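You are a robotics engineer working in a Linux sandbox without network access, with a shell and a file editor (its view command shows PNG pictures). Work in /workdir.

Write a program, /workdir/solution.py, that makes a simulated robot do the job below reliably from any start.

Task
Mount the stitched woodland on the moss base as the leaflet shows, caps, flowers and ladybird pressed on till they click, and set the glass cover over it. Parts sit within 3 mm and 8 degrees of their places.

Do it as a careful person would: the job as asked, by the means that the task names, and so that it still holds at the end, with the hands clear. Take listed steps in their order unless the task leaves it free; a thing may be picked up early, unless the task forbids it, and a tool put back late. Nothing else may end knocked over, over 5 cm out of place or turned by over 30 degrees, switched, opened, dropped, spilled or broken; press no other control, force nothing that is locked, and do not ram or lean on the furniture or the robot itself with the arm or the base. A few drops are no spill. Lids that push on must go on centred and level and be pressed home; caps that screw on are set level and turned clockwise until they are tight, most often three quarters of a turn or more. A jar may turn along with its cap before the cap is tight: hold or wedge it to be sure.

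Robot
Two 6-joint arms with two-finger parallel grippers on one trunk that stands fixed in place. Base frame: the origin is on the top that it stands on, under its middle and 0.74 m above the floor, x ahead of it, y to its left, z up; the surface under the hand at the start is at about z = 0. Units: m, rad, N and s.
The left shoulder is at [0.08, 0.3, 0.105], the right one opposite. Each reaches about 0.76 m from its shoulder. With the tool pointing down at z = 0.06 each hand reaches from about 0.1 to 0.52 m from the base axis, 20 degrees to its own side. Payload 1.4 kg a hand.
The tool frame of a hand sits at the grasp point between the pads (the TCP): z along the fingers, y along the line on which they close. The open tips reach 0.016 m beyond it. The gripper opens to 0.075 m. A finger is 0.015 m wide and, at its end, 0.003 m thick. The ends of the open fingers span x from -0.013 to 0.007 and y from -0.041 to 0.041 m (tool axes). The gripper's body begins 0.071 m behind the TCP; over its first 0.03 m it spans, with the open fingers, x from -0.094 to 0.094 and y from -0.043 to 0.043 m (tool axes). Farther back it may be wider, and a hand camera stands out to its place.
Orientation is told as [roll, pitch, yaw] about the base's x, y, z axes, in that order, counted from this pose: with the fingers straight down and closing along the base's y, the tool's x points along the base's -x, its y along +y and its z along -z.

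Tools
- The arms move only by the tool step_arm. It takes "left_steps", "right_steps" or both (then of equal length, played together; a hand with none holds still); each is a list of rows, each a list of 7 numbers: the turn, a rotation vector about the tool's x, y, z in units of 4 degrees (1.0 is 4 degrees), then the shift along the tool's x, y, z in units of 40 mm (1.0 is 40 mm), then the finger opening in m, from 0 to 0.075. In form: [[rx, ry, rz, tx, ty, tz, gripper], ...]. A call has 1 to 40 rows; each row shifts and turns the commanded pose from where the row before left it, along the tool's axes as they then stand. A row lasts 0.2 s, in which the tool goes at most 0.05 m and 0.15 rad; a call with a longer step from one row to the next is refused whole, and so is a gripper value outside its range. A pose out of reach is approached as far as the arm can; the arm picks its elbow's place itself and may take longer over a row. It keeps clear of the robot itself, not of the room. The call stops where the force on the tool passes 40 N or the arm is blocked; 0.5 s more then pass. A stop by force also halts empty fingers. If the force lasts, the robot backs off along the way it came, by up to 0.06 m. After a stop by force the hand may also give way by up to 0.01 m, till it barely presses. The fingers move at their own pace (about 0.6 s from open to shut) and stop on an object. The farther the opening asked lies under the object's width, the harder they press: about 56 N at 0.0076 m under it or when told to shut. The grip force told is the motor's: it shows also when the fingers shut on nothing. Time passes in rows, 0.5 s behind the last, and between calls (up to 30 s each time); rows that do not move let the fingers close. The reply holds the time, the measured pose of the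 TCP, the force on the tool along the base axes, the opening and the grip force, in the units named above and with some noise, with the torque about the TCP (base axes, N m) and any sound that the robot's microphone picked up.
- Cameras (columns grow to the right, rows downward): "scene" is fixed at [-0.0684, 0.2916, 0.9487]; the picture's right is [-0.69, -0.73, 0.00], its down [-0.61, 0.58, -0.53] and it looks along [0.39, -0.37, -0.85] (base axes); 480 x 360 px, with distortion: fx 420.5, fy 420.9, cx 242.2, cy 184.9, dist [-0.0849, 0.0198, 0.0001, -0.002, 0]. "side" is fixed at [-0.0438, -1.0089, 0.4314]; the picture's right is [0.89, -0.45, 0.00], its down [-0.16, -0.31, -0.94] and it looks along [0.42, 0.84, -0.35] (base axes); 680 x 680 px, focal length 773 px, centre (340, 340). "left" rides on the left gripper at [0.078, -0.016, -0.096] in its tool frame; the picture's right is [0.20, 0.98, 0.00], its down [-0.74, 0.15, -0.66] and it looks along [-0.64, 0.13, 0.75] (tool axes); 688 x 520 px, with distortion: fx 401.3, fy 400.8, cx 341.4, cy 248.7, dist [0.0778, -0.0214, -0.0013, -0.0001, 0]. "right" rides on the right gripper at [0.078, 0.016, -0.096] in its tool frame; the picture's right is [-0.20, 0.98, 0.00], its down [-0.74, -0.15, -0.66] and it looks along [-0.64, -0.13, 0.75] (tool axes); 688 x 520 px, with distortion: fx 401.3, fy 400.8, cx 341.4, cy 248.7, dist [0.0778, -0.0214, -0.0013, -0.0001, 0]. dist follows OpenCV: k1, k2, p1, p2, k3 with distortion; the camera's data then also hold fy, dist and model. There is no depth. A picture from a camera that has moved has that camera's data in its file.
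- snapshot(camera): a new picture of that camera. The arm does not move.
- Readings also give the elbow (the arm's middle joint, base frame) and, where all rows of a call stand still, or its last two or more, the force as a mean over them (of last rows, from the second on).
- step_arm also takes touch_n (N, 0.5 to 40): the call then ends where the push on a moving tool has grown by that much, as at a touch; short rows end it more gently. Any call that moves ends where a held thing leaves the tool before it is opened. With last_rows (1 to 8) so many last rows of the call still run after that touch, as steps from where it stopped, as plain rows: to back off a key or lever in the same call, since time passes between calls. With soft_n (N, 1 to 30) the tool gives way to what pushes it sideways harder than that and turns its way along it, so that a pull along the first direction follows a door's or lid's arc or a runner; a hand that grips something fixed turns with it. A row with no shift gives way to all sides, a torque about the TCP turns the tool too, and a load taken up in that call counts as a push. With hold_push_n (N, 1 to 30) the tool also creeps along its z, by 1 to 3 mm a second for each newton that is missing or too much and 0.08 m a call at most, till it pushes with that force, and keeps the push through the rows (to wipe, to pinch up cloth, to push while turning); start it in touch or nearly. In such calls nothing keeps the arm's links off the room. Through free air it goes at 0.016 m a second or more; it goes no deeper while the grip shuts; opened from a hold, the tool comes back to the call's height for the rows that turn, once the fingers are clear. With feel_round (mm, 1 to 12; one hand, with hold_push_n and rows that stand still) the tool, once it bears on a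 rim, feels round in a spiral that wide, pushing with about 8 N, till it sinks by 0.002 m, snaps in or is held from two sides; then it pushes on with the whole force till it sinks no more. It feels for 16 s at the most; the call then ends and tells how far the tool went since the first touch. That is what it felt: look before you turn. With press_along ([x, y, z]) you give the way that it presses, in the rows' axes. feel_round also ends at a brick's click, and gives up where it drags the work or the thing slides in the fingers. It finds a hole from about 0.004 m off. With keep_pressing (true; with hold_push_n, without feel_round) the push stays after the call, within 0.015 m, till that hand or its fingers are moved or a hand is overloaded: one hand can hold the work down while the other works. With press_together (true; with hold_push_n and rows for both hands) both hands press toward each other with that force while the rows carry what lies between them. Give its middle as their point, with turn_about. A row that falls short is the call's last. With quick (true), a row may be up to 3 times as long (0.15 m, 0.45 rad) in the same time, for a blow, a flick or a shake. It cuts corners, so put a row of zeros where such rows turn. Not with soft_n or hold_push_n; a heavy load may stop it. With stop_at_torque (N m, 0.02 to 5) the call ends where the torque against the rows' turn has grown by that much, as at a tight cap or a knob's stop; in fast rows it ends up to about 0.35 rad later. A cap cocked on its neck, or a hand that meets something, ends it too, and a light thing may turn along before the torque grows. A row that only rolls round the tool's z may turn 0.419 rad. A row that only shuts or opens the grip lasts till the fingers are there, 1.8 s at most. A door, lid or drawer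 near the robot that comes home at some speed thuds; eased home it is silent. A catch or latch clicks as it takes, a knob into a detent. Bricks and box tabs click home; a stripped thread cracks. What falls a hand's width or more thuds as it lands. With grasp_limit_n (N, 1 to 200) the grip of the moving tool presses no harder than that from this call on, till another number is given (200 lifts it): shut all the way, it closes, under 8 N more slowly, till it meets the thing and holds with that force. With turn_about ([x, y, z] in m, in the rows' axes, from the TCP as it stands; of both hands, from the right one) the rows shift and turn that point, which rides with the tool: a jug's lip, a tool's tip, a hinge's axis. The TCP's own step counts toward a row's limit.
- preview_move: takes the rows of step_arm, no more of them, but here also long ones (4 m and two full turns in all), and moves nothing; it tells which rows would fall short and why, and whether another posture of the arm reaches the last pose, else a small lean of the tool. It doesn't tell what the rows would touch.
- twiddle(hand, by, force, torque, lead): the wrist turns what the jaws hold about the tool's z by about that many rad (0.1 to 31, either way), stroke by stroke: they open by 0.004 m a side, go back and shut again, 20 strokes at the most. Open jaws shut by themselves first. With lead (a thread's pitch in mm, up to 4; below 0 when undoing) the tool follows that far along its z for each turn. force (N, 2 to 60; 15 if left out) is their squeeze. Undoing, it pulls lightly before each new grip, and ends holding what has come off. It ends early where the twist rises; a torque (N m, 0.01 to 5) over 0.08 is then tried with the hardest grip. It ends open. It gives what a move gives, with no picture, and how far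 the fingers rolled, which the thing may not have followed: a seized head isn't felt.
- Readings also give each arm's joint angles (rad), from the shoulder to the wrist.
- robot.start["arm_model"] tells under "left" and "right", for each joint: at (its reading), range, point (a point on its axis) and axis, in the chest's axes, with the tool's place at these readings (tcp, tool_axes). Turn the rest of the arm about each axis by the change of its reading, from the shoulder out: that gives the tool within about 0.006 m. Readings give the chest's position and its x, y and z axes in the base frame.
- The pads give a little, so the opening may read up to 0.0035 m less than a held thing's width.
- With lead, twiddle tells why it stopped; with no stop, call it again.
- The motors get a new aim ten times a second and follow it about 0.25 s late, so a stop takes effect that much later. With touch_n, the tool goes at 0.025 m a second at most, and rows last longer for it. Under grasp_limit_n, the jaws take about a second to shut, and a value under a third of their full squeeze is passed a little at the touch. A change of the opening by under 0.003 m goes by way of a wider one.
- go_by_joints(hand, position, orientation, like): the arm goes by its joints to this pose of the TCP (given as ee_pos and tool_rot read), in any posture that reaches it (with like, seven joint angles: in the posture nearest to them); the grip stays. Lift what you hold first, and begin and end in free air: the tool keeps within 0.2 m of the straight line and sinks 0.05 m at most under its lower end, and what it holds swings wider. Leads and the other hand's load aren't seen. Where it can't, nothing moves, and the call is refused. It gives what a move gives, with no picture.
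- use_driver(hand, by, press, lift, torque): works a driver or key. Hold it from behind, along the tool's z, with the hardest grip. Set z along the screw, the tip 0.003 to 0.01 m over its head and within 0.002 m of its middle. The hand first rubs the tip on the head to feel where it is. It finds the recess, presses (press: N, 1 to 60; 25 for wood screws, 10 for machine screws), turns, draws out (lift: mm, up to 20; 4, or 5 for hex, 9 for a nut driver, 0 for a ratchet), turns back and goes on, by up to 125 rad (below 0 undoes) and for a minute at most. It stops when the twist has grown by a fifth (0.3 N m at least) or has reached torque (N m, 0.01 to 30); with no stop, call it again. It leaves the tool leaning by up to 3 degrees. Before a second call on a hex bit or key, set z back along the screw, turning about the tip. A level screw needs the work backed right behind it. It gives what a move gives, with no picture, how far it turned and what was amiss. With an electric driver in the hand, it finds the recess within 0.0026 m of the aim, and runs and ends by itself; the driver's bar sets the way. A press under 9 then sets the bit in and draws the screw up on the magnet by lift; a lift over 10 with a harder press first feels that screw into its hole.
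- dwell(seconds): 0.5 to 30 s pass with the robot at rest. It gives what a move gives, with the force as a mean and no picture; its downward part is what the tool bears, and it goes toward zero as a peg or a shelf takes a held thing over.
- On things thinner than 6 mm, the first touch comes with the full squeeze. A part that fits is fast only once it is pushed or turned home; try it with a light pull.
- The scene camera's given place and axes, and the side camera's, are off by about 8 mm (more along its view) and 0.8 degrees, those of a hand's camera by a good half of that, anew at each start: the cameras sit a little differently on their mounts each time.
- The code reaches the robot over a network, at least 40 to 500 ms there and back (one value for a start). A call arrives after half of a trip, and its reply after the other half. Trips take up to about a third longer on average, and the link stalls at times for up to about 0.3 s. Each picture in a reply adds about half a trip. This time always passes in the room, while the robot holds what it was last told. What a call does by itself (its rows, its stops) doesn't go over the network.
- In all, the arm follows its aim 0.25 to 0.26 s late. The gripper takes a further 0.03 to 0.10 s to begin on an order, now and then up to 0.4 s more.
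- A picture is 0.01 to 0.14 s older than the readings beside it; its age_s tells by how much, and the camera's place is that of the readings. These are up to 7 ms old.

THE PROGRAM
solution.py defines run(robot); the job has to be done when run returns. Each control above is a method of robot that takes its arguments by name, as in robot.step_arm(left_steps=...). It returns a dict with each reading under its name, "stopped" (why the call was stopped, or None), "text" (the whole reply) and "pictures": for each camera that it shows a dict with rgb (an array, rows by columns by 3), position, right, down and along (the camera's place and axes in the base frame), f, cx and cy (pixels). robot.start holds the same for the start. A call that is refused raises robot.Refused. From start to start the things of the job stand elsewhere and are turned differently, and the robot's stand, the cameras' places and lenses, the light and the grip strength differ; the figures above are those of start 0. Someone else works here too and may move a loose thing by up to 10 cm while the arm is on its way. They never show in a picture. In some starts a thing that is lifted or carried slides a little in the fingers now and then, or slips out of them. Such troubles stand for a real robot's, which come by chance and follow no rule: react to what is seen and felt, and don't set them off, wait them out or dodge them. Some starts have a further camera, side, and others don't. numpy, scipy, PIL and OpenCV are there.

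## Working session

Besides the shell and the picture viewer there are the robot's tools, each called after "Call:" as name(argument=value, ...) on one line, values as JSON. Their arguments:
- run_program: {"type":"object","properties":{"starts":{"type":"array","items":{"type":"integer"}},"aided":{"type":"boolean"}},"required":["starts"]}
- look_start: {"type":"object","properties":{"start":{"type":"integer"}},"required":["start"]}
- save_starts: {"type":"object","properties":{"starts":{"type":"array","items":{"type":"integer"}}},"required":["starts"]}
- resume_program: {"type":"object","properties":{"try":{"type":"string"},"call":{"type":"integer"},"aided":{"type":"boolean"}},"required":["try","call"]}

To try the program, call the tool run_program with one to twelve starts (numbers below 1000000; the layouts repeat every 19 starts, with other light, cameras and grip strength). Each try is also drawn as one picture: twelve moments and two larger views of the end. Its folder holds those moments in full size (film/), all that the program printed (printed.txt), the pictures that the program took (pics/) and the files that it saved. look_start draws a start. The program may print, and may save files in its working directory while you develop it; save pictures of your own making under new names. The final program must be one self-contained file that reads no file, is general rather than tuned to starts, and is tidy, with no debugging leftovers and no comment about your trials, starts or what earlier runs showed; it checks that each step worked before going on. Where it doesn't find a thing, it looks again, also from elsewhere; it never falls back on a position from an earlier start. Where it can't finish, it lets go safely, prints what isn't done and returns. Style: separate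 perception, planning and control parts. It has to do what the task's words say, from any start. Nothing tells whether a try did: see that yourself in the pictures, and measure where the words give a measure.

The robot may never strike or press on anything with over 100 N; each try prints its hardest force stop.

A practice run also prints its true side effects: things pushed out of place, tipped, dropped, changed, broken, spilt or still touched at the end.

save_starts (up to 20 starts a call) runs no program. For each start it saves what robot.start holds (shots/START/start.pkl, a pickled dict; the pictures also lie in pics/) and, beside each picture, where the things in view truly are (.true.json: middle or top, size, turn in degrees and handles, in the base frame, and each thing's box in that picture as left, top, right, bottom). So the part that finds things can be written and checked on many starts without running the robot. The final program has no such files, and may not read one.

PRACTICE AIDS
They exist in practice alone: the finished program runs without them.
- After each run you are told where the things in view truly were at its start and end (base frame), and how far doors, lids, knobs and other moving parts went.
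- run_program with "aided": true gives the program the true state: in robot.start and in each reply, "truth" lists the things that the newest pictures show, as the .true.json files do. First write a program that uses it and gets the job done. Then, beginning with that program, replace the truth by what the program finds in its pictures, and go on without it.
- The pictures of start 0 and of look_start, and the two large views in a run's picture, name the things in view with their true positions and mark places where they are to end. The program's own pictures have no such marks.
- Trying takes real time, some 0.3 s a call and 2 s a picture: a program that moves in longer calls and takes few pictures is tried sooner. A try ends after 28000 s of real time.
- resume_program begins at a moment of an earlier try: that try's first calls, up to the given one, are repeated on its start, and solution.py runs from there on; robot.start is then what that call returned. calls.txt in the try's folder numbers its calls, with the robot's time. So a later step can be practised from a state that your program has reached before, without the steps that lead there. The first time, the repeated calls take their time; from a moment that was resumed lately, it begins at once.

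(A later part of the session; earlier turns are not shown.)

View /workdir/v/e1.png

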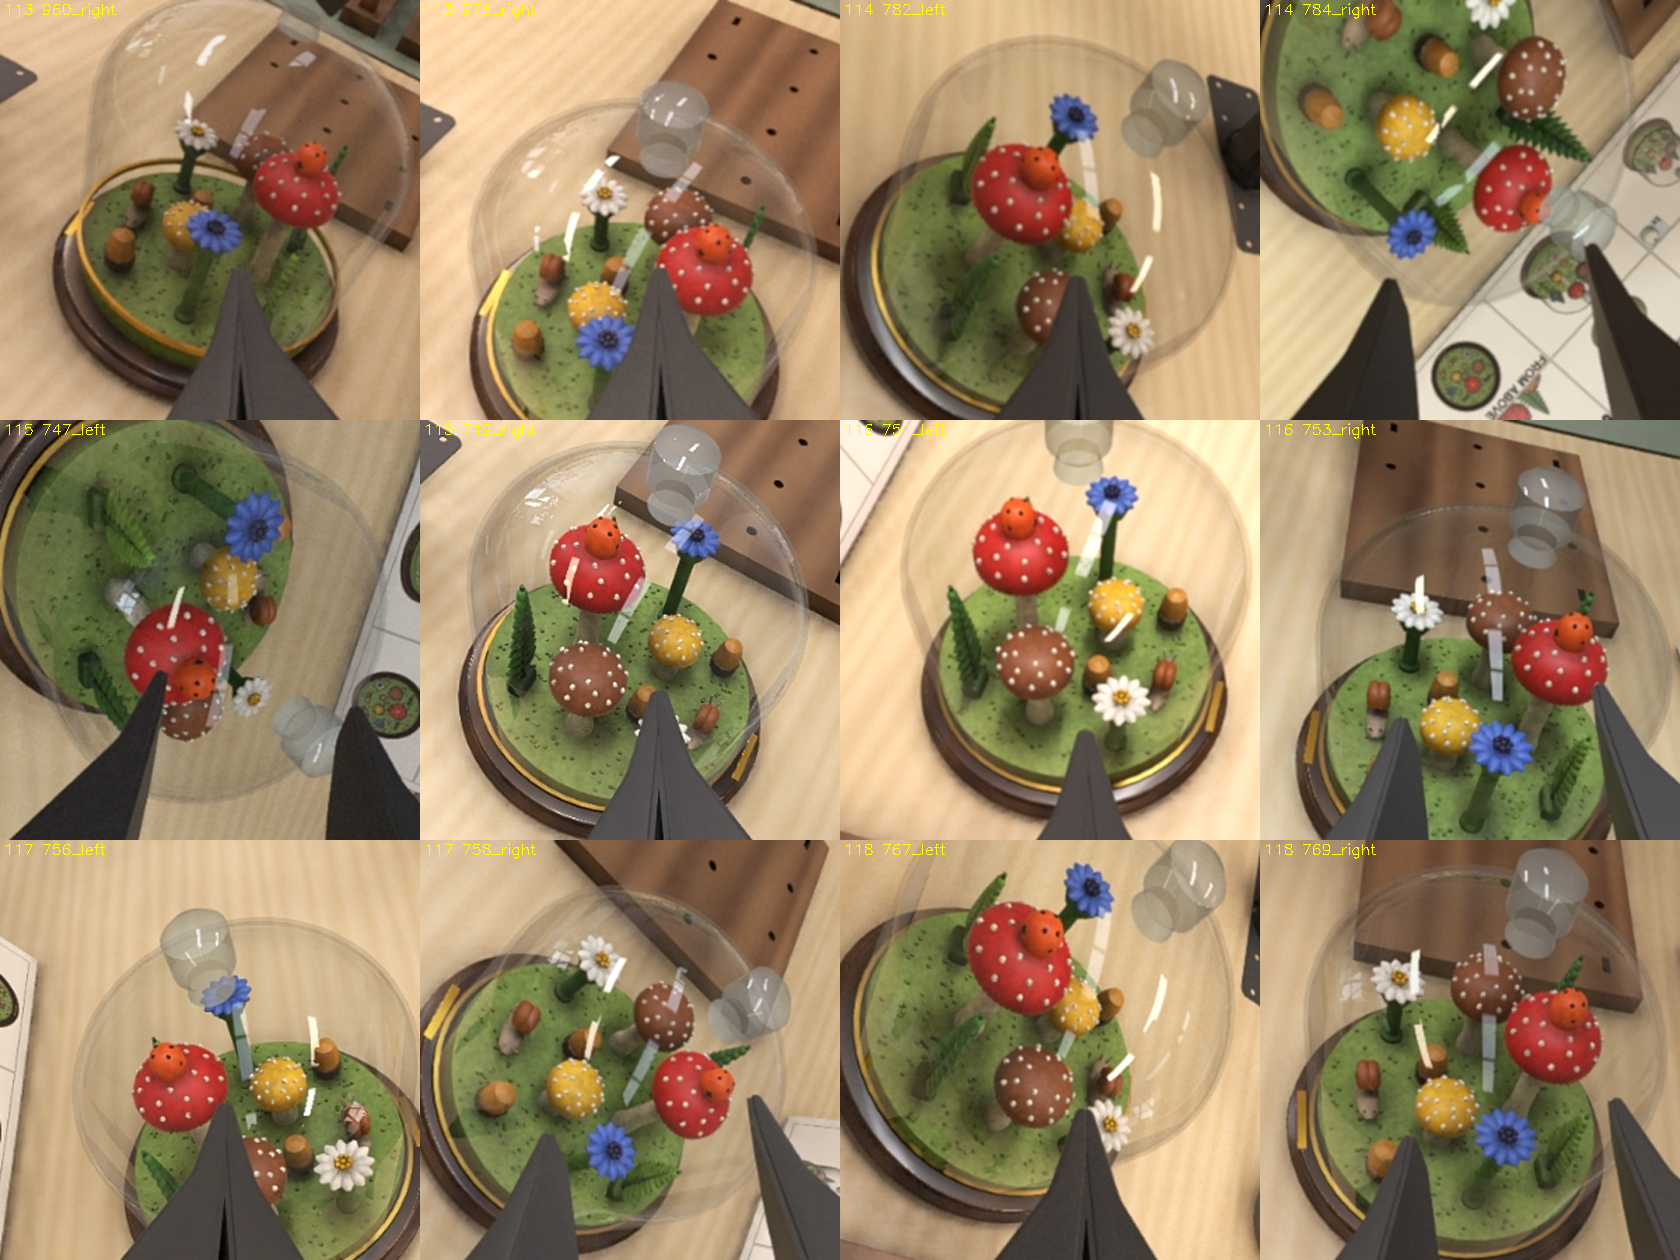

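View /workdir/v/e2.png

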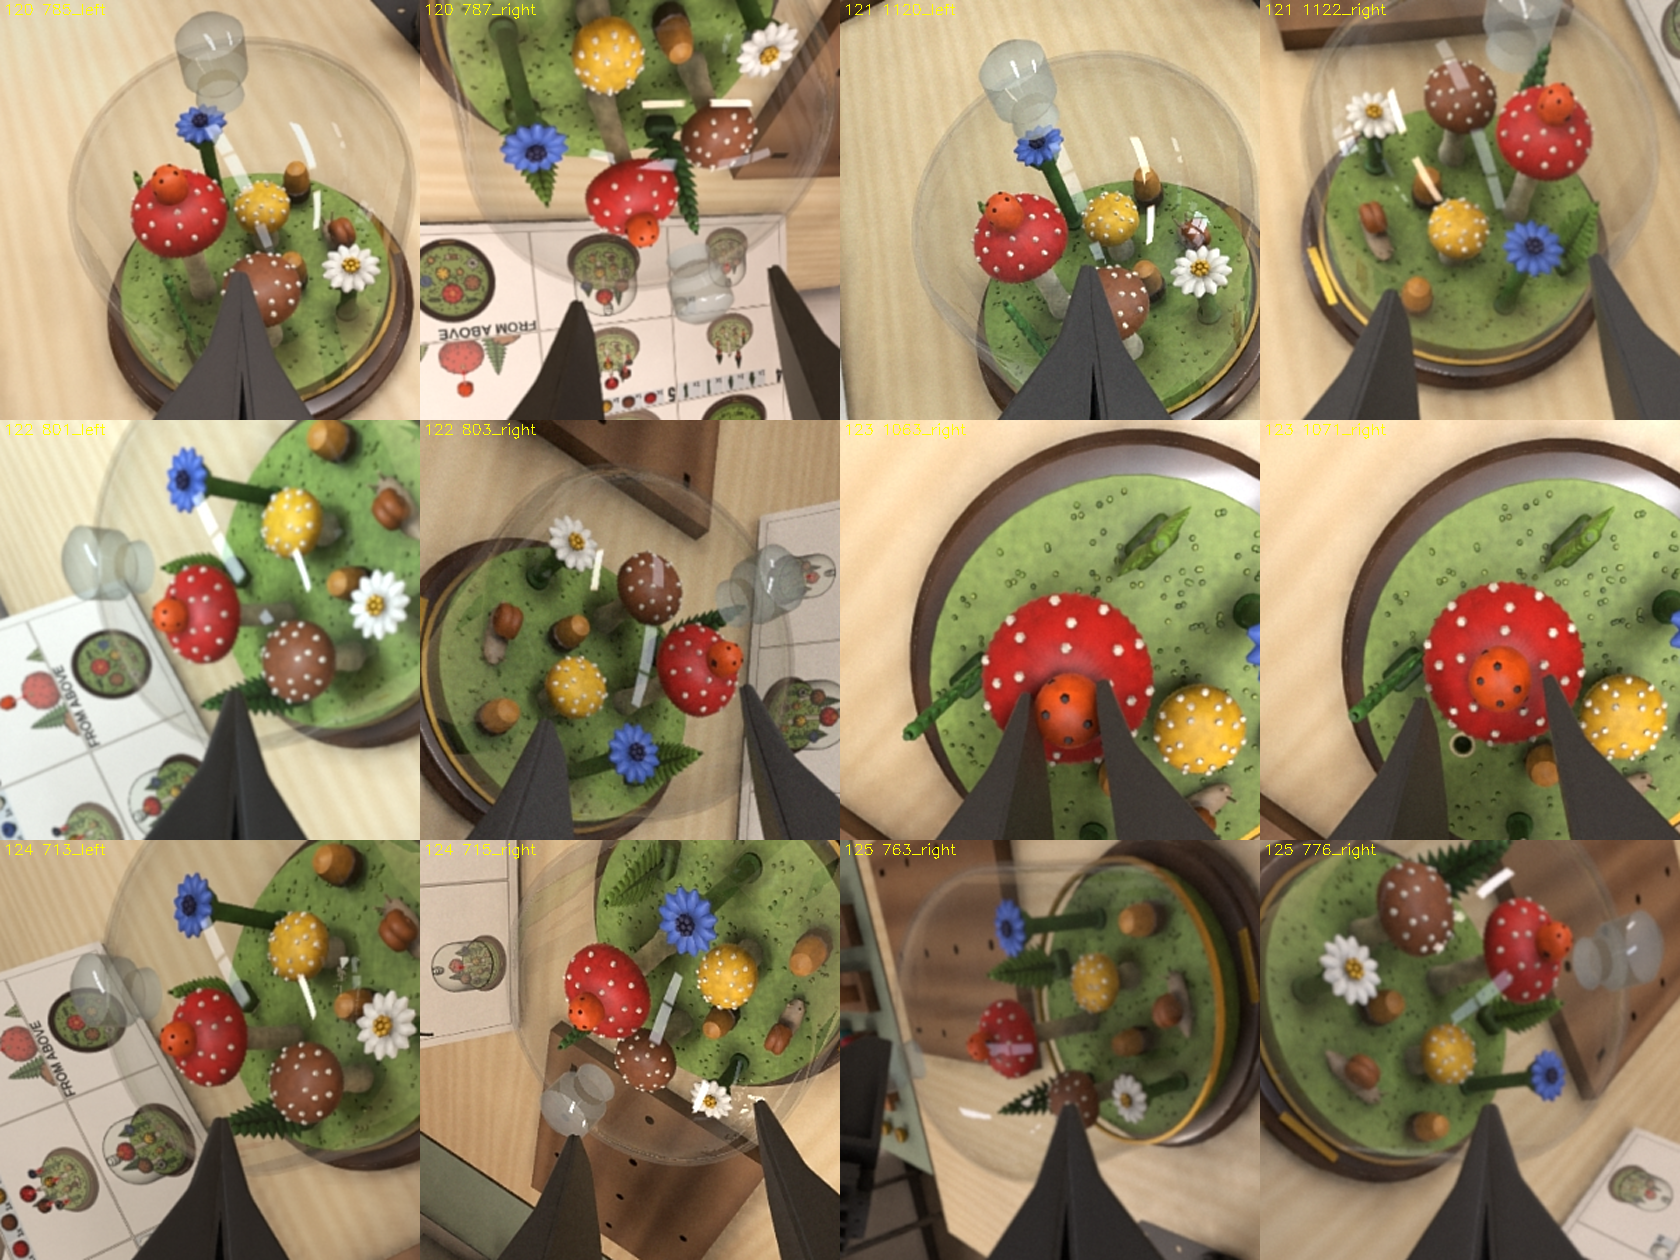

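```bash
cd /workdir && ls runs/035_start123 && ls runs/035_start123/pics | wc -l && sed -n 1,5p runs/035_start123/calls.txt | cut -c1-250; cat pm.py; sed -n 1,200p src/80_skills.py
```

```text
calls.txt
film
film.png
pics
printed.txt
solution.py
558
1 2.6 s step_arm
2 2.8 s snapshot
3 3.7 s go_by_joints
4 6.9 s step_arm
5 7.0 s snapshot
"""pm.py dir width cols names... : montage of a run's own pictures"""
import sys,cv2,glob,numpy as np
d,w,c=sys.argv[1],int(sys.argv[2]),int(sys.argv[3]);T=[]
for n in sys.argv[4:]:
    f=glob.glob('%s/pics/%03d_*.png'%(d,int(n)))[0];im=cv2.resize(cv2.imread(f),(w,w*520//688),interpolation=cv2.INTER_AREA);cv2.putText(im,f.split('/')[-1][:-4],(3,14),0,.5,(0,255,255));T.append(im)
T+=[T[0]*0]*(-len(T)%c);cv2.imwrite('/workdir/v/a.png',np.vstack([np.hstack(T[i:i+c]) for i in range(0,len(T),c)]))
# =============================================================================================
# Control: handling the parts
# =============================================================================================

LIGHT_PUSH, FIRM_PUSH = 13, 23       # N

# Where a part is offered to its seat in successive tries: towards the camera, and across.
OFFERS = MM * np.array([[0, 0], [0, 0], [-1.8, 0], [1.8, 0], [-3.6, 0], [3.6, 0], [0, 1.8],
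                        [0, -1.8]])
BESIDE = MM * np.array([0, 5])


class Handler:
    """Picks parts up, passes them on and puts them down."""

    def __init__(self, scene, arms, watcher, rng):
        self.scene, self.arms, self.watcher, self.rng = scene, arms, watcher, rng

    def give_up_grip(self, arm, part, grip, tool, reason):
        with suppress(Trouble):
            arm.glide(tool @ grip.retreat)
        raise Lost(f"the {arm.name} hand {reason} the {part.name}", part)

    def move_in(self, arm, part, grip, tool, depth=0.0):
        """Moves the open fingers round the part, and then that far down to feel for the ground."""
        way = [tool @ grip.retreat @ shift(4 * MM * Z), tool]
        with suppress(Trouble):
            arm.glide(*way, *[shift(-Z * depth) @ tool] * bool(depth))
        miss = apply(arm.hand.tool - tool, PADS)
        if norm(np.r_[miss[:2], max(miss[2], -miss[2] - depth)]) > 0.012:
            self.give_up_grip(arm, part, grip, tool, "came against something by")

    def reach_round(self, arm, part, grip, tool):
        """Moves the open fingers round a resting part; returns the tool pose at which to shut.

        Beside a low part the tips feel for the ground, which tells the part's height best.
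        """
        tips = finger_corners(arm.fingers)
        ground = apply(part.pose, part.shape.corners)[:, 2].min()
        over = apply(tool, tips)[:, 2].min() - ground
        if over > 8 * MM or self.scene.is_engaged(part):
            self.move_in(arm, part, grip, tool)
            return tool
        self.move_in(arm, part, grip, tool, over + 7 * MM)
        higher = apply(arm.hand.tool, tips)[:, 2].min() + 0.5 * MM - ground
        if higher > 7 * MM:
            self.give_up_grip(arm, part, grip, tool, "came down on something by")
        part.pose, tool = shift(Z * higher) @ [part.pose, tool]
        return self.line_up(arm, part, grip, tool)

    def line_up(self, arm, part, grip, tool):
        """The tool pose at which to shut, corrected by a look at the part between the fingers."""
        arm.settle(tool, PADS, 2 * MM)
        view = arm.look()
        seen = fit_pose(part.shape, [view], part.pose, NEARLY_KNOWN, reaches=(12, 8, 4, 2, 2))
        if agreement(part.shape, [view], seen) > 0.45:
            pads = apply(inverse(part.pose) @ tool, PADS)
            tool, part.pose = shift(apply(seen - part.pose, pads) * [1, 1, 0]) @ tool, seen
        elif is_absent(part.shape, [view], part.pose) \
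                and not is_screened(part.shape, view, part.pose):
            self.give_up_grip(arm, part, grip, tool, "has lost sight of")
        return tool

    def close_on(self, arm, part, grip, tool, rise=0.0):
        """Shuts the fingers at the tool pose and checks what they hold.

        If they catch a thicker piece of what the other hand holds, they try from farther back.
        """
        hand = arm.hand
        for aim in (tool, tool @ shift(-3.5 * MM * Z)):
            arm.settle(aim, PADS, 1.4 * MM)
            x, _, z = apply(inverse(hand.tool) @ shift(-Z * rise) @ aim, PADS) - PADS
            with suppress(Trouble):                  # the jolt may count as a stop by force
                arm.set_fingers(0)
            excess = hand.opening - grip.width
            if -4.2 * MM < excess < 5 * MM:
                hand.load, hand.grip, hand.certainty, arm.clicked = part, grip, 0.0, part.clicked
                hand.hold = shift([x, 0, z]) @ inverse(grip.pose)
                return
            arm.set_fingers(max(grip.width, hand.opening) + 0.012)
            if excess < 0 or part not in self.scene.loads():
                break
        self.give_up_grip(arm, part, grip, tool, "did not get hold of")

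    def let_go(self, arm, opening):
        """Opens the fingers and draws them back from the part."""
        hand, part = arm.hand, arm.hand.load
        arm.relax()
        arm.set_fingers(opening)
        part.pose, hand.load = hand.tool @ hand.hold, None
        with suppress(Trouble):
            arm.glide(hand.tool @ hand.grip.retreat, pace=8 * MM)

    def pick(self, arm, part, grip, reach):
        """Takes hold of the part and lifts it, unless it is already partly in its seat."""
        hand, cover = arm.hand, self.scene.part("cover")
        before = part.pose
        if not cover.mounted and cover.pose is not None \
                and norm(reach.tool[:2, 3] - cover.pose[:2, 3]) < COVER_RADIUS + 0.15:
            self.watcher.check_on(cover)
        self.arms.ready_fingers(arm, reach.opening)
        self.arms.go(arm, hand.kinematics.motors(reach.tool @ grip.retreat))
        if part is not cover:
            self.watcher.confirm(part, arm.look(), CLOSE_AT_HAND)
        tool = self.reach_round(arm, part, grip, part.pose @ inverse(before) @ reach.tool)
        self.close_on(arm, part, grip, tool, reach.rise)
        if part is cover or not self.scene.is_engaged(part):
            arm.glide(shift(part.shape.lift) @ hand.tool, pace=8 * MM)
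            part.pose = hand.tool @ hand.hold
            if part is not cover:
                self.watcher.measure_load(hand, [arm.look()])

    def reach_for(self, hand, pose):
        """How the hand can leave its load, as it holds it, at the pose."""
        reach = plan_reaches(self.scene, hand, hand.load, pose, [present_grip(hand)])[0]
        if reach.tool is None:
            raise NoWay(f"no room for the {hand.name} hand to put the {hand.load.name} down")
        return reach

    def carry_over(self, arm, reach):
        hand = arm.hand
        self.arms.go(arm, hand.kinematics.motors(shift(hand.load.shape.lift) @ reach.tool))

    def lower(self, arm, reach):
        """Leaves the load on the table, and looks how it has come to lie."""
        hand, part = arm.hand, arm.hand.load
        self.carry_over(arm, reach)
        arm.glide(shift(6 * MM * Z) @ reach.tool, shift(-4 * MM * Z) @ reach.tool)
        self.let_go(arm, reach.opening)
        part.pose = shift(-Z * apply(part.pose, part.shape.corners)[:, 2].min()) @ part.pose
        if part.shape.kind == "cover":
            self.watcher.check_on(part)
        else:
            self.watcher.confirm(part, arm.look())

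    def set_down(self, arm, spot):
        self.lower(arm, self.reach_for(arm.hand, spot))

    def put_away(self, arm):
        """Sets the load down wherever, and in whichever way, that can be done."""
        hand, part = arm.hand, arm.hand.load
        for rest in np.roll(part.shape.rests, -part.shape.has_peg, 0):
            for spot in free_spots(self.scene, part, rest, [hand], self.rng)[:15]:
                with suppress(NoWay):
                    return self.set_down(arm, spot)
        self.lower(arm, plan_release(self.scene, hand, self.rng))
        raise Lost(f"the {part.name} had to be left to topple", part)

    def slide(self, part, push):
        """Moves the part over the table with the finger tips, and looks where it has got to."""
        arm, before = self.arms.of[push.hand], part.middle
        self.arms.ready_fingers(arm, push.opening)
        self.arms.go(arm, push.hand.kinematics.motors(shift(PUSH_LIFT) @ push.way[0]))
        self.watcher.confirm(part, arm.look(), CLOSE_AT_HAND)
        way, before = shift(part.middle - before) @ push.way, part.middle
        arm.glide(shift(-9 * MM * Z) @ way[0])
        way = shift(Z * ((push.hand.tool - way[0])[2, 3] + push.hover)) @ way
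        part.pose, back = push.spot, 0.012 * unit((way[0] - way[-1])[:3, 3])
        with suppress(Trouble):
            arm.glide(*way, *shift([back, back + PUSH_LIFT]) @ way[-1])
        self.watcher.seek_again(part)
        if part.pose is not None and norm(part.middle - before) < 0.012:
            raise Trouble(f"the {part.name} did not come along with the fingers")

    def hand_over(self, giver, grips):
        taker, part = giver.partner, giver.hand.load
        for grip in grips:
            meeting = plan_meeting(self.scene, giver.hand, giver.hand.hold @ grip.pose, self.rng)
            if meeting is not None:
                break
        else:
            raise Trouble(f"the hands cannot meet at the {part.name}")
        self.arms.go(giver, meeting)
        self.arms.ready_fingers(taker, grip.width + 0.016)
        planned = giver.hand.tool @ giver.hand.hold @ grip.pose
        self.arms.travel(taker, taker.hand.kinematics.motors(planned @ grip.retreat))
        view = taker.look()
        self.watcher.measure_load(giver.hand, [giver.look(), view])
        if norm(turn_vector(inverse(planned) @ part.pose @ grip.pose)) > 10 * DEG:
            raise Trouble(f"the {part.name} has swung round in the {giver.name} hand")
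        view.doubt = 0.1
        tool = fit_pose(part.shape, [view], part.pose, OFFERED) @ grip.pose
        giver.hand.certainty = 0.0                   # the taker may brush against the part
        self.move_in(taker, part, grip, tool)
        self.close_on(taker, part, grip, tool)
        self.let_go(giver, giver.hand.opening + 9 * MM)
        self.watcher.measure_load(taker.hand, [taker.look(), giver.look()])


class Fitter:
    """Puts the part that a hand holds in its seat."""

    def __init__(self, scene, arms, watcher, handler):
        self.scene, self.arms, self.watcher, self.handler = scene, arms, watcher, handler

    def tool_for(self, hand, height):
        """The tool pose that puts the load upright at the height over its seat."""
        goal = hand.load.shape.nearest_alike(self.scene.seat(hand.load), hand.tool @ hand.hold)
        return goal @ shift(Z * height) @ inverse(hand.hold)
```

```bash
cd /workdir && ls runs/035_start123/pics/*.png | sed 's/.*\///; s/\.png//' | sort -n | tr '\n' ' ' | sed 's/_left/L/g; s/_right/R/g' | cut -c1-3000
```

```text
000L 000R 000_scene 000_side 002L 006L 008R 012R 015L 018L 020L 023L 025L 028L 030L 033L 036L 038L 041L 043L 047R 049R 052R 054R 057R 059R 062R 064R 067R 069R 072R 074R 079L 081L 084L 087L 090L 092L 099R 104R 106R 112L 116L 120L 122L 126L 128L 131L 142L 147L 151L 156L 159L 161L 166L 168L 170L 177L 182L 185L 188L 192L 199L 201L 203R 206L 208L 212L 215L 219L 225R 226L 232R 233L 236R 239R 247R 249R 251R 260R 265R 267R 270L 276L 279L 281L 288L 290L 296L 301L 307R 315L 318R 320R 323R 329R 333R 336R 338R 340R 342R 348R 352R 355R 357R 362L 369L 371L 373L 381L 383L 385L 395L 400L 405R 410R 413R 415R 420R 425R 428R 430R 434R 438R 441R 443R 447R 450R 452R 457R 460R 462R 465R 470R 474R 478R 480R 484R 488R 491R 493R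 498R 502R 505R 508R 514R 518R 521R 523R 527L 530L 534L 539R 540L 547R 548L 550R 552R 559R 561R 563R 570R 573R 581R 586R 589L 591L 598L 600L 602L 605L 607L 610L 615R 616L 632R 633L 651L 654R 658R 660R 662R 668R 670R 678R 683R 685R 693R 695R 697R 701R 703R 705R 710R 715R 718L 720L 723L 727R 728L 735R 736L 739R 741R 743R 745R 755R 757R 759R 769R 772R 782R 785R 795R 799R 809R 812R 814R 824R 827R 837R 840R 850R 853R 860R 865R 874R 876R 878R 880R 884L 886L 890L 896R 897L 904R 905L 907R 909R 918R 920R 922R 928R 933R 936R 940R 943R 947R 949R 956R 960L 963L 967L 969L 971L 977L 980L 985L 990L 996L 1001R 1005R 1008R 1011R 1013R 1021R 1024R 1027R 1031R 1034R 1036R 1038R 1047R 1050R 1053R 1057R 1061R 1063R 1071R 
```

```bash
cd /workdir && python3 pm.py runs/035_start123 330 5 400 405 410 413 415 420 425 428 434 438 441 447 450 457 460 470 474 478 484 488 498 502 514 518 521
```

```text
(no output)
```

View /workdir/v/a.png

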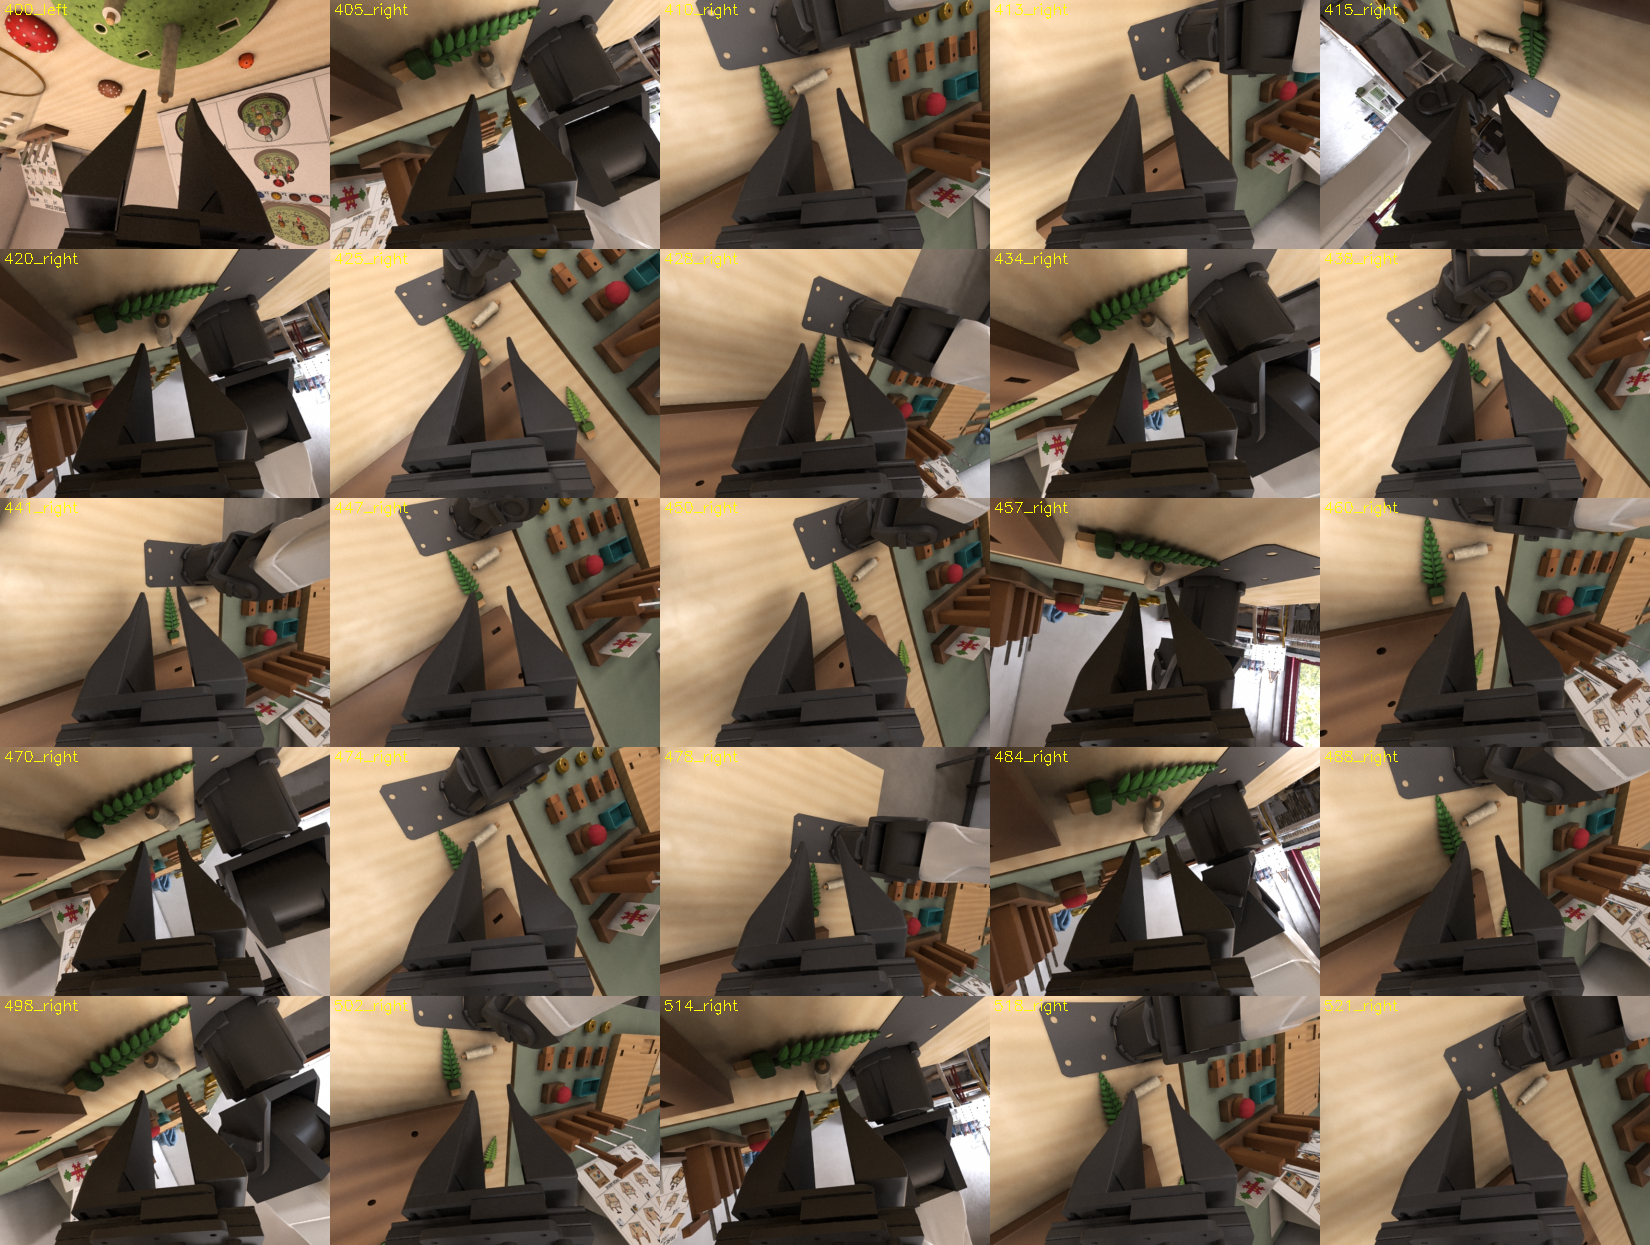

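View /workdir/runs/035_start123/film.png

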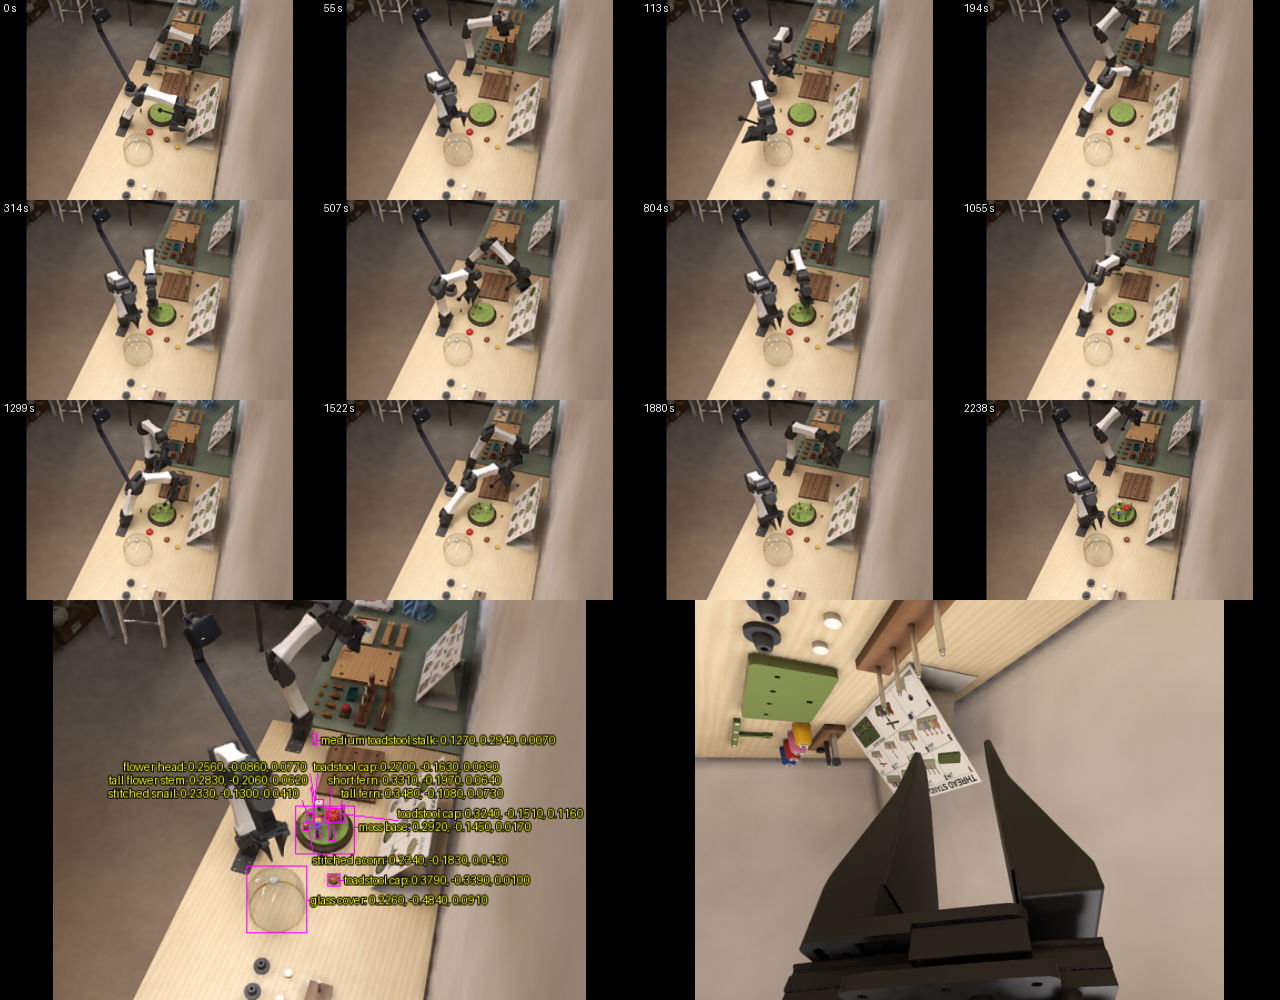

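```bash
cd /workdir && python3 pm.py runs/035_start123 330 5 99 104 106 260 265 267 307 315 318 320 323 329 333 336 338 340 342 348 352 355; grep -n "mishaps\|failures" src/*.py; sed -n '/^class RoutePlanner/,$p' src/62_grips.py; sed -n '/^def plan_reaches/,/^def /p' src/62_grips.py
```

```text
src/30_kit.py:247:    mishaps: tuple = ()              # the poses of both tools at each time that it gave trouble
src/30_kit.py:250:    def failures(self):
src/30_kit.py:251:        return len(self.mishaps)
src/62_grips.py:108:               for pair in part.mishaps for tool in pair)
src/62_grips.py:384:            routes += [Route(cost + self.rng.uniform(0, 0.5 * part.failures), hand, grip, pick)
src/62_grips.py:458:        if is_far and part.pose[2, 2] < 0.5 and part.failures % 2 == 0:
src/90_job.py:57:        return [self.scene.bearer(part)] if part.failures and self.scene.bearer(part) else []
src/90_job.py:108:        limit = min(part.failures + TRIES_AT_A_TIME, MOST_FAILURES)
src/90_job.py:115:                elif holders and (part.failures >= limit or holders[0].hand.load is not part):
src/90_job.py:117:                elif not self.is_due(part) or part.failures >= limit:
src/90_job.py:123:                part.mishaps += ([arm.hand.tool for arm in self.arms],)
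src/90_job.py:125:                if sum(other.failures for other in self.scene.parts) > MOST_SETBACKS:
class RoutePlanner:
    """Finds the cheapest way to bring a part from where it is, held or not, to its seat."""

    def __init__(self, scene, part, rng, ignore=()):
        self.scene, self.part, self.rng, self.ignore = scene, part, rng, ignore
        self.grips, self.best = grips_of(part.shape), Route()
        self.mounting = lru_cache(self.mounting)

    def costs(self, hand, pose, grips):
        return costs_of(plan_reaches(self.scene, hand, self.part, pose, grips, self.ignore))

    def mounting(self, hand, grip=None):
        grips, seat = [grip] if grip else self.grips, self.scene.seat(self.part)
        return (self.costs(hand, seat, grips) + [grip.mounting_cost for grip in grips]
                + sag_cost(hand, self.part.shape, seat, STEADY_REACH))

    def offer(self, route, cost, **details):
        if route.cost + cost < self.best.cost:
            self.best = replace(route, cost=route.cost + cost, **details)

    def beginnings(self):
        """The ways in which a hand has, or can get, hold of the part, cheapest first."""
        part, routes = self.part, []
        for hand in self.scene.hands.values():
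            if hand.load is part:
                return [Route(0.0, hand, present_grip(hand))]
        for hand in self.scene.hands.values():
            picks = plan_reaches(self.scene, hand, part, part.pose, self.grips, self.ignore)
            costs = costs_of(picks) + sag_cost(hand, part.shape, part.pose, LIFTING_REACH)
            routes += [Route(cost + self.rng.uniform(0, 0.5 * part.failures), hand, grip, pick)
                       for cost, grip, pick in zip(costs, self.grips, picks) if cost < np.inf]
        return sorted(routes, key=lambda route: route.cost)

    def plan(self):
        routes = self.beginnings()
        for route in routes:
            self.offer(route, self.mounting(route.hand)[self.grips.index(route.grip)] if route.pick
                       else self.mounting(route.hand, route.grip)[0])
        distinct = {(route.hand, route.grip.width, apply(route.grip.pose, PADS)[2].round(3),
                     round(route.grip.pose[2, 0])): route for route in routes[::-1]}
        for route in sorted(distinct.values(), key=lambda route: route.cost)[:8]:
            self.try_set_down(route)
            self.try_handover(route)
        return self.best

    def try_set_down(self, route):
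        """Offers to stand the part on the table, to be taken anew by either hand."""
        shape = self.part.shape
        detour = SET_DOWN_COST + 60 * shape.height * shape.has_peg
        if shape.has_peg and shape.height > 0.05:
            return
        for hand in self.scene.hands.values():
            if route.cost + detour < self.best.cost - 1 > self.mounting(hand).min() + detour:
                for spot in free_spots(self.scene, self.part, np.eye(4), [route.hand, hand],
                                       self.rng)[:3 if shape.is_round else 8]:
                    down = self.costs(route.hand, spot, [route.grip])[0]
                    if down < np.inf:
                        onward = self.costs(hand, spot, self.grips) + self.mounting(hand)
                        self.offer(route, detour + down / 2 + onward.min(), spot=spot)

    def try_handover(self, route):
        """Offers to pass the part to the other hand, which mounts it or passes it back."""
        shape, hand, other = self.part.shape, route.hand, self.scene.other(route.hand)
        if shape.kind == "cover" or route.cost + HANDOVER_COST + 1 > self.best.cost:
            return
        taking = pairing_costs(shape, hand.side, route.grip)
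        onward = self.mounting(other).copy()
        if (taking.min(1) + onward).min() > HANDOVER_COST + 2:
            for k in np.flatnonzero(taking.min(1) < np.inf):
                back = pairing_costs(shape, other.side, self.grips[k]).min(1) + self.mounting(hand)
                onward[k] = min(onward[k], HANDOVER_COST + back.min())
        totals = HANDOVER_COST + taking + onward[:, None]
        order = [np.unravel_index(k, totals.shape) for k in np.argsort(totals, None)[:12]]
        self.offer(route, totals.min(), takers=[
            replace(self.grips[k], pose=shape.spins()[spin] @ self.grips[k].pose)
            for k, spin in order if totals[k, spin] < np.inf])

    def plan_aside(self, shun):
        """The cheapest way to put the part, resting as it does, down well away from a point."""
        part = self.part
        rest = min(part.shape.rests, key=lambda rest: abs(rest[2, 2] - part.pose[2, 2])
                   + 0.1 * abs(rest[2, 1] - part.pose[2, 1]))
        for route in self.beginnings()[:4]:
            for spot in free_spots(self.scene, part, rest, [route.hand], self.rng, shun)[:4]:
                self.offer(route, self.costs(route.hand, spot, [route.grip])[0], spot=spot)
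        return self.best

    def plan_push(self, manners, worst=np.inf):
        """The push after which the part is easiest to pick up, at the worst cost at most."""
        for manner in manners:
            pushes = [push for hand in self.scene.hands.values() for push in itertools.islice(
                plan_pushes(self.scene, hand, self.part, manner, self.rng), 120)]
            pushes = pushes[::1 + len(pushes) // 16]
            costs = [min(self.costs(push.hand, push.spot, self.grips).min(), 30) + 2 * push.cost
                     for push in pushes]
            if pushes and min(costs) <= worst:
                return pushes[np.argmin(costs)]
        return None

    def plan_easing(self, route):
        """A push that is worth making before the part is picked up by the route; or None."""
        part, pick = self.part, route.pick
        is_far = stretch(route.hand, pick.tool) > FAR_PICK
        if is_far and part.pose[2, 2] < 0.5 and part.failures % 2 == 0:
            return self.plan_push([DRAG], pick.cost + 3)
        return self.plan_push([STEER, NUDGE], pick.cost) if pick.cost > AWKWARD_PICK else None
def plan_reaches(scene, hand, part, pose, grips, ignore=()):
    """For each grip, the best way of taking or leaving the part at the pose."""
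    shape, space = part.shape, Space.at_best(scene, hand, [part, *ignore])
    foot = scene.ground_distance(apply(pose, shape.corners)).min()
    tools, askew = grip_variants(shape, grips, pose is part.pose and abs(foot) < 8 * MM)
    foot = foot if abs(foot) < 8 * MM else 0

    reaches = []
    for grip, some in zip(grips, pose @ tools):
        # Finger tips that would meet the ground take the part higher up.
        most_rise = (5.2 if shape.has_peg else 3.5) * MM + grip.leeway
        heights = scene.ground_distance(apply(some, finger_corners(grip.width + 8 * MM)))
        rises = np.maximum(foot - heights.min(1), 0)
        some = shift(Z * rises[:, None]) @ some
        scooping = (rises > 0) * some[:, 2, 1] ** 4
        costs = (grip.cost + askew + 0.8 * angle_between(some[:, :3, 2], -Z) ** 2 + 8 * scooping
                 + 2 * (rises / most_rise) ** 2 + mishap_costs(part, some))
        order = np.argsort(costs)
        order = order[(rises[order] < most_rise) & (some[order, 2, 2] < 0.1)]
        best = Reach()
        for batch in np.split(order, range(24, len(order), 24)):
            if not len(batch) or costs[batch[0]] > best.cost:
                break
            stages = [some[batch] @ shift(share * grip.retreat[:3, 3]) for share in (0, 0.5, 1)]
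            postures = space.postures(np.stack(stages + [shift(shape.lift) @ some[batch]], 1))
            room = joint_room(postures).min(1)
            batch, postures, room = batch[room > 0], postures[room > 0], room[room > 0]
            cramps, gaps = cramp_costs(space, postures, grip.width, 4 * MM - foot, grip.leeway)
            if pose is not part.pose and not grip.leeway:
                cramps += 6 * is_marginal(space, postures)
            haul = 3 * hand.bears_weight * norm((postures[:, 0] - hand.q) * JOINT_LEVERS, axis=1)
            for k, total, gap in zip(batch, costs[batch] + cramps + haul + 0.08 / room, gaps):
                if total < best.cost:
                    best = Reach(total, some[k], grip.width + 6 * MM + min(gap, 0.012), rises[k])
        reaches.append(best)
    return reaches


def costs_of(reaches):
```

View /workdir/v/a.png

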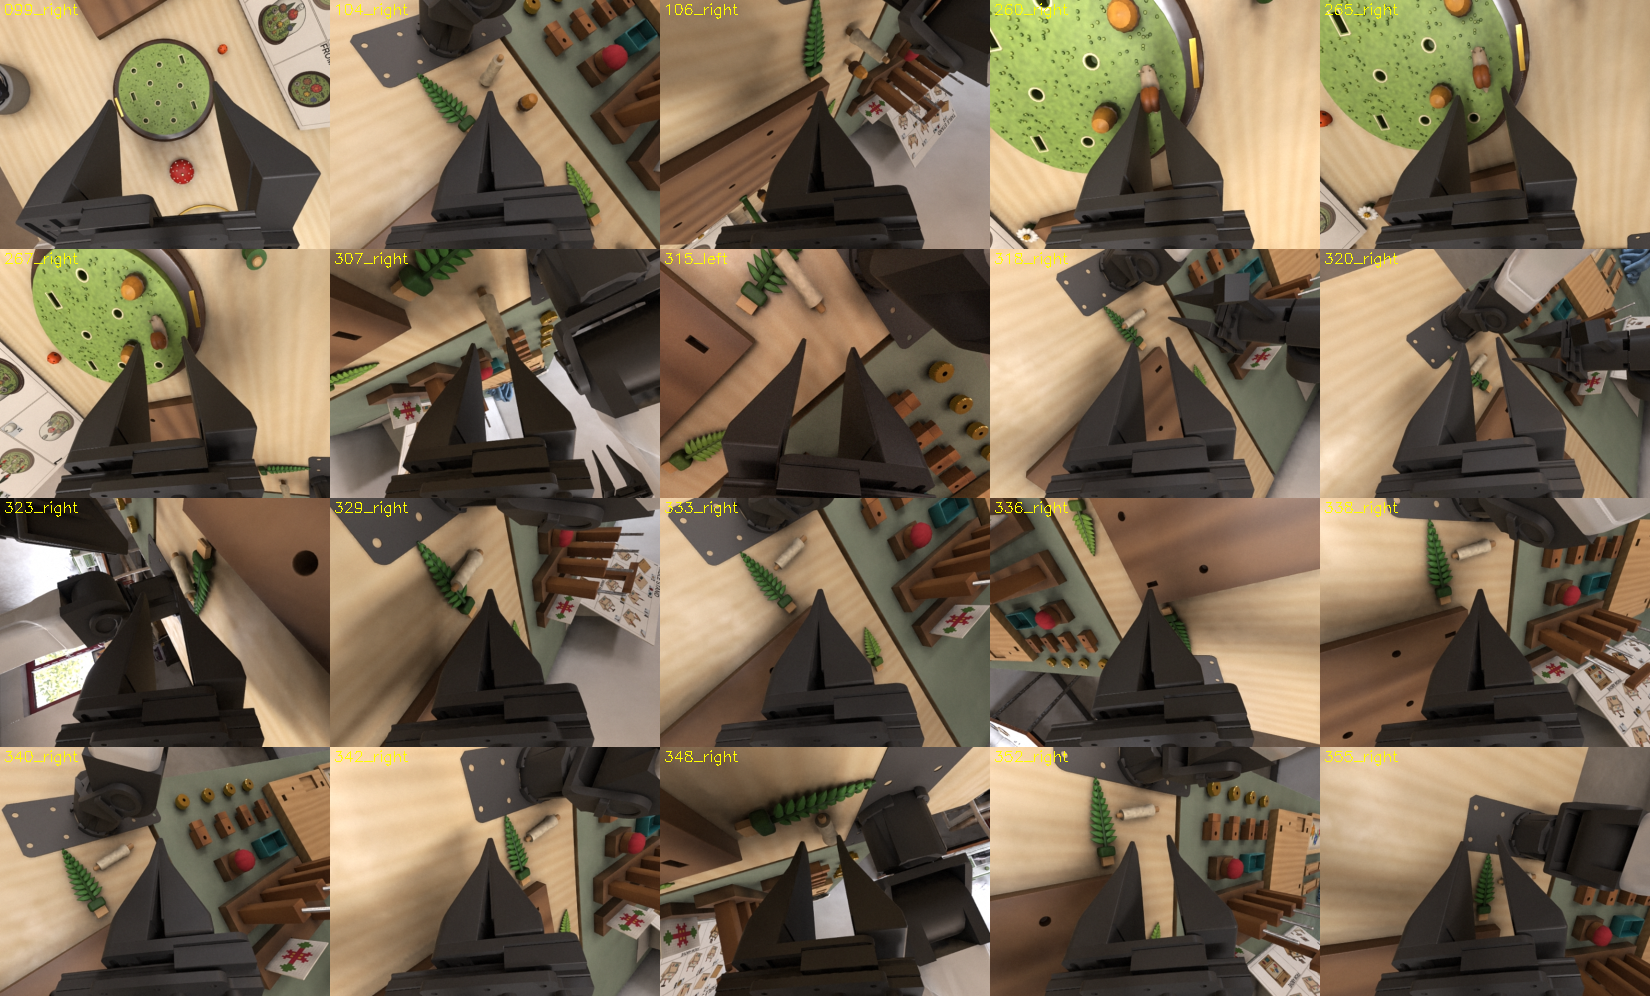

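```bash
cd /workdir; for d in runs/035_start*; do echo "$d $(ls -l --time-style=+%T $d/pics/002_*.png $d/solution.py $d/film.png | awk '{printf "%s ", $6}')"; done; sed -n 95,112p src/62_grips.py; sed -n '/^def plan_pushes/,/^def \|^class /p' src/62_grips.py; grep -n "STEER\b.*=\|NUDGE.*=\|DRAG.*=\|AWKWARD_PICK.*=" src/*.py; awk '$1>=280 && $1<=345' runs/035_start123/calls.txt | awk '{printf "%s:%s:%s ", $1,$2,substr($4,1,4)}'; cmp solution.py runs/035_start123/solution.py && echo same
```

```text
runs/035_start113 00:00:00 00:00:00 00:33:36 
runs/035_start114 00:00:00 00:00:00 00:33:37 
runs/035_start115 00:00:00 00:00:00 00:34:16 
runs/035_start116 00:00:00 00:00:00 00:33:08 
runs/035_start117 00:00:00 00:00:00 00:33:14 
runs/035_start118 00:00:00 00:00:00 00:34:05 
runs/035_start120 00:00:00 00:00:00 00:34:12 
runs/035_start121 00:00:00 00:00:00 00:34:06 
runs/035_start122 00:00:00 00:00:00 00:33:12 
runs/035_start123 00:00:00 00:00:00 00:33:11 
runs/035_start124 00:00:00 00:00:00 00:33:40 
runs/035_start125 00:00:00 00:00:00 00:33:42 
    """How far out from the hand's shoulder the pose is."""
    return norm((pose[:3, 3] - swivel_point(hand.side))[:2])


def sag_cost(hand, shape, pose, reach):
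    """How badly the arm sags under the shape's weight at a pose that lies beyond the reach."""
    return 45 * shape.weight * max(stretch(hand, pose) - reach, 0)


def mishap_costs(part, tools):
    """How closely the tool poses repeat those at which the part gave trouble."""
    return sum(2 * np.exp(-(norm(tools[:, :3, 3] - tool[:3, 3], axis=1) / 0.1) ** 2
                          - (norm(tools[:, :3, :3] - tool[:3, :3], axis=(1, 2)) / 0.5) ** 2)
               for pair in part.mishaps for tool in pair)


def grip_variants(shape, grips, is_loose):
    """For each grip, the tool poses in the shape's frame that lead to it; and how askew these are.
def plan_pushes(scene, hand, part, manner, rng):
    """Pushes that bring the part to a handier place, best first."""
    drags = manner == DRAG
    steps = helpful_steps(scene, hand, part, *((0.2, 0.02) if drags else (0.1, -0.02)), rng)
    if not len(steps):
        return
    steps = np.repeat(steps, 6000 // len(steps), 0)
    ways, openings = pushing_ways(hand, part, steps, manner, rng)
    before, during = Space.at_best(scene, hand, [part] * drags), Space.at_best(scene, hand, [part])
    postures = before.postures(ways)
    for k in np.flatnonzero(joint_room(postures).min(1) > 0):
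        cost = sum(cramp_costs(space, some[None], openings[k] - 7 * MM, 6 * MM, 0)[0][0]
                   for space, some in ((before, postures[k, :2]), (during, postures[k, 2:])))
        if cost < np.inf:
            yield Push(hand, openings[k], ways[k, 1:], -0.017 if drags else MM,
                       shift(steps[k]) @ part.pose, cost)


def plan_release(scene, hand, rng):
src/62_grips.py:7:AWKWARD_PICK = 12                    # the cost above which a part is rather pushed clear first
src/62_grips.py:15:STEER, NUDGE, DRAG = range(3)
280:621.5:step 281:623.3:step 282:623.5:snap 283:645.4:step 284:649.9:step 285:658.8:step 286:659.9:step 287:660.0:snap 288:663.3:step 289:672.0:step 290:674.6:step 291:674.8:snap 292:683.5:step 293:683.7:snap 294:691.9:step 295:692.0:snap 296:696.5:step 297:696.6:snap 298:701.3:step 299:701.5:snap 300:716.3:step 301:718.0:step 302:720.9:step 303:726.3:step 304:726.4:snap 305:728.7:step 306:730.6:step 307:735.7:step 308:735.9:snap 309:737.1:go_b 310:740.4:step 311:740.6:snap 312:747.0:step 313:747.2:snap 314:749.6:step 315:757.7:step 316:763.2:step 317:763.4:snap 318:766.8:step 319:768.4:step 320:769.8:step 321:771.3:step 322:772.4:step 323:774.5:step 324:774.7:snap 325:780.4:step 326:780.6:snap 327:782.6:step 328:782.8:snap 329:784.6:step 330:786.0:step 331:787.5:step 332:789.0:step 333:790.5:step 334:793.2:step 335:794.5:step 336:794.7:snap 337:796.6:step 338:796.8:snap 339:798.8:step 340:799.0:snap 341:800.8:step 342:802.3:step 343:804.0:step 344:805.5:step 345:807.0:step same
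```

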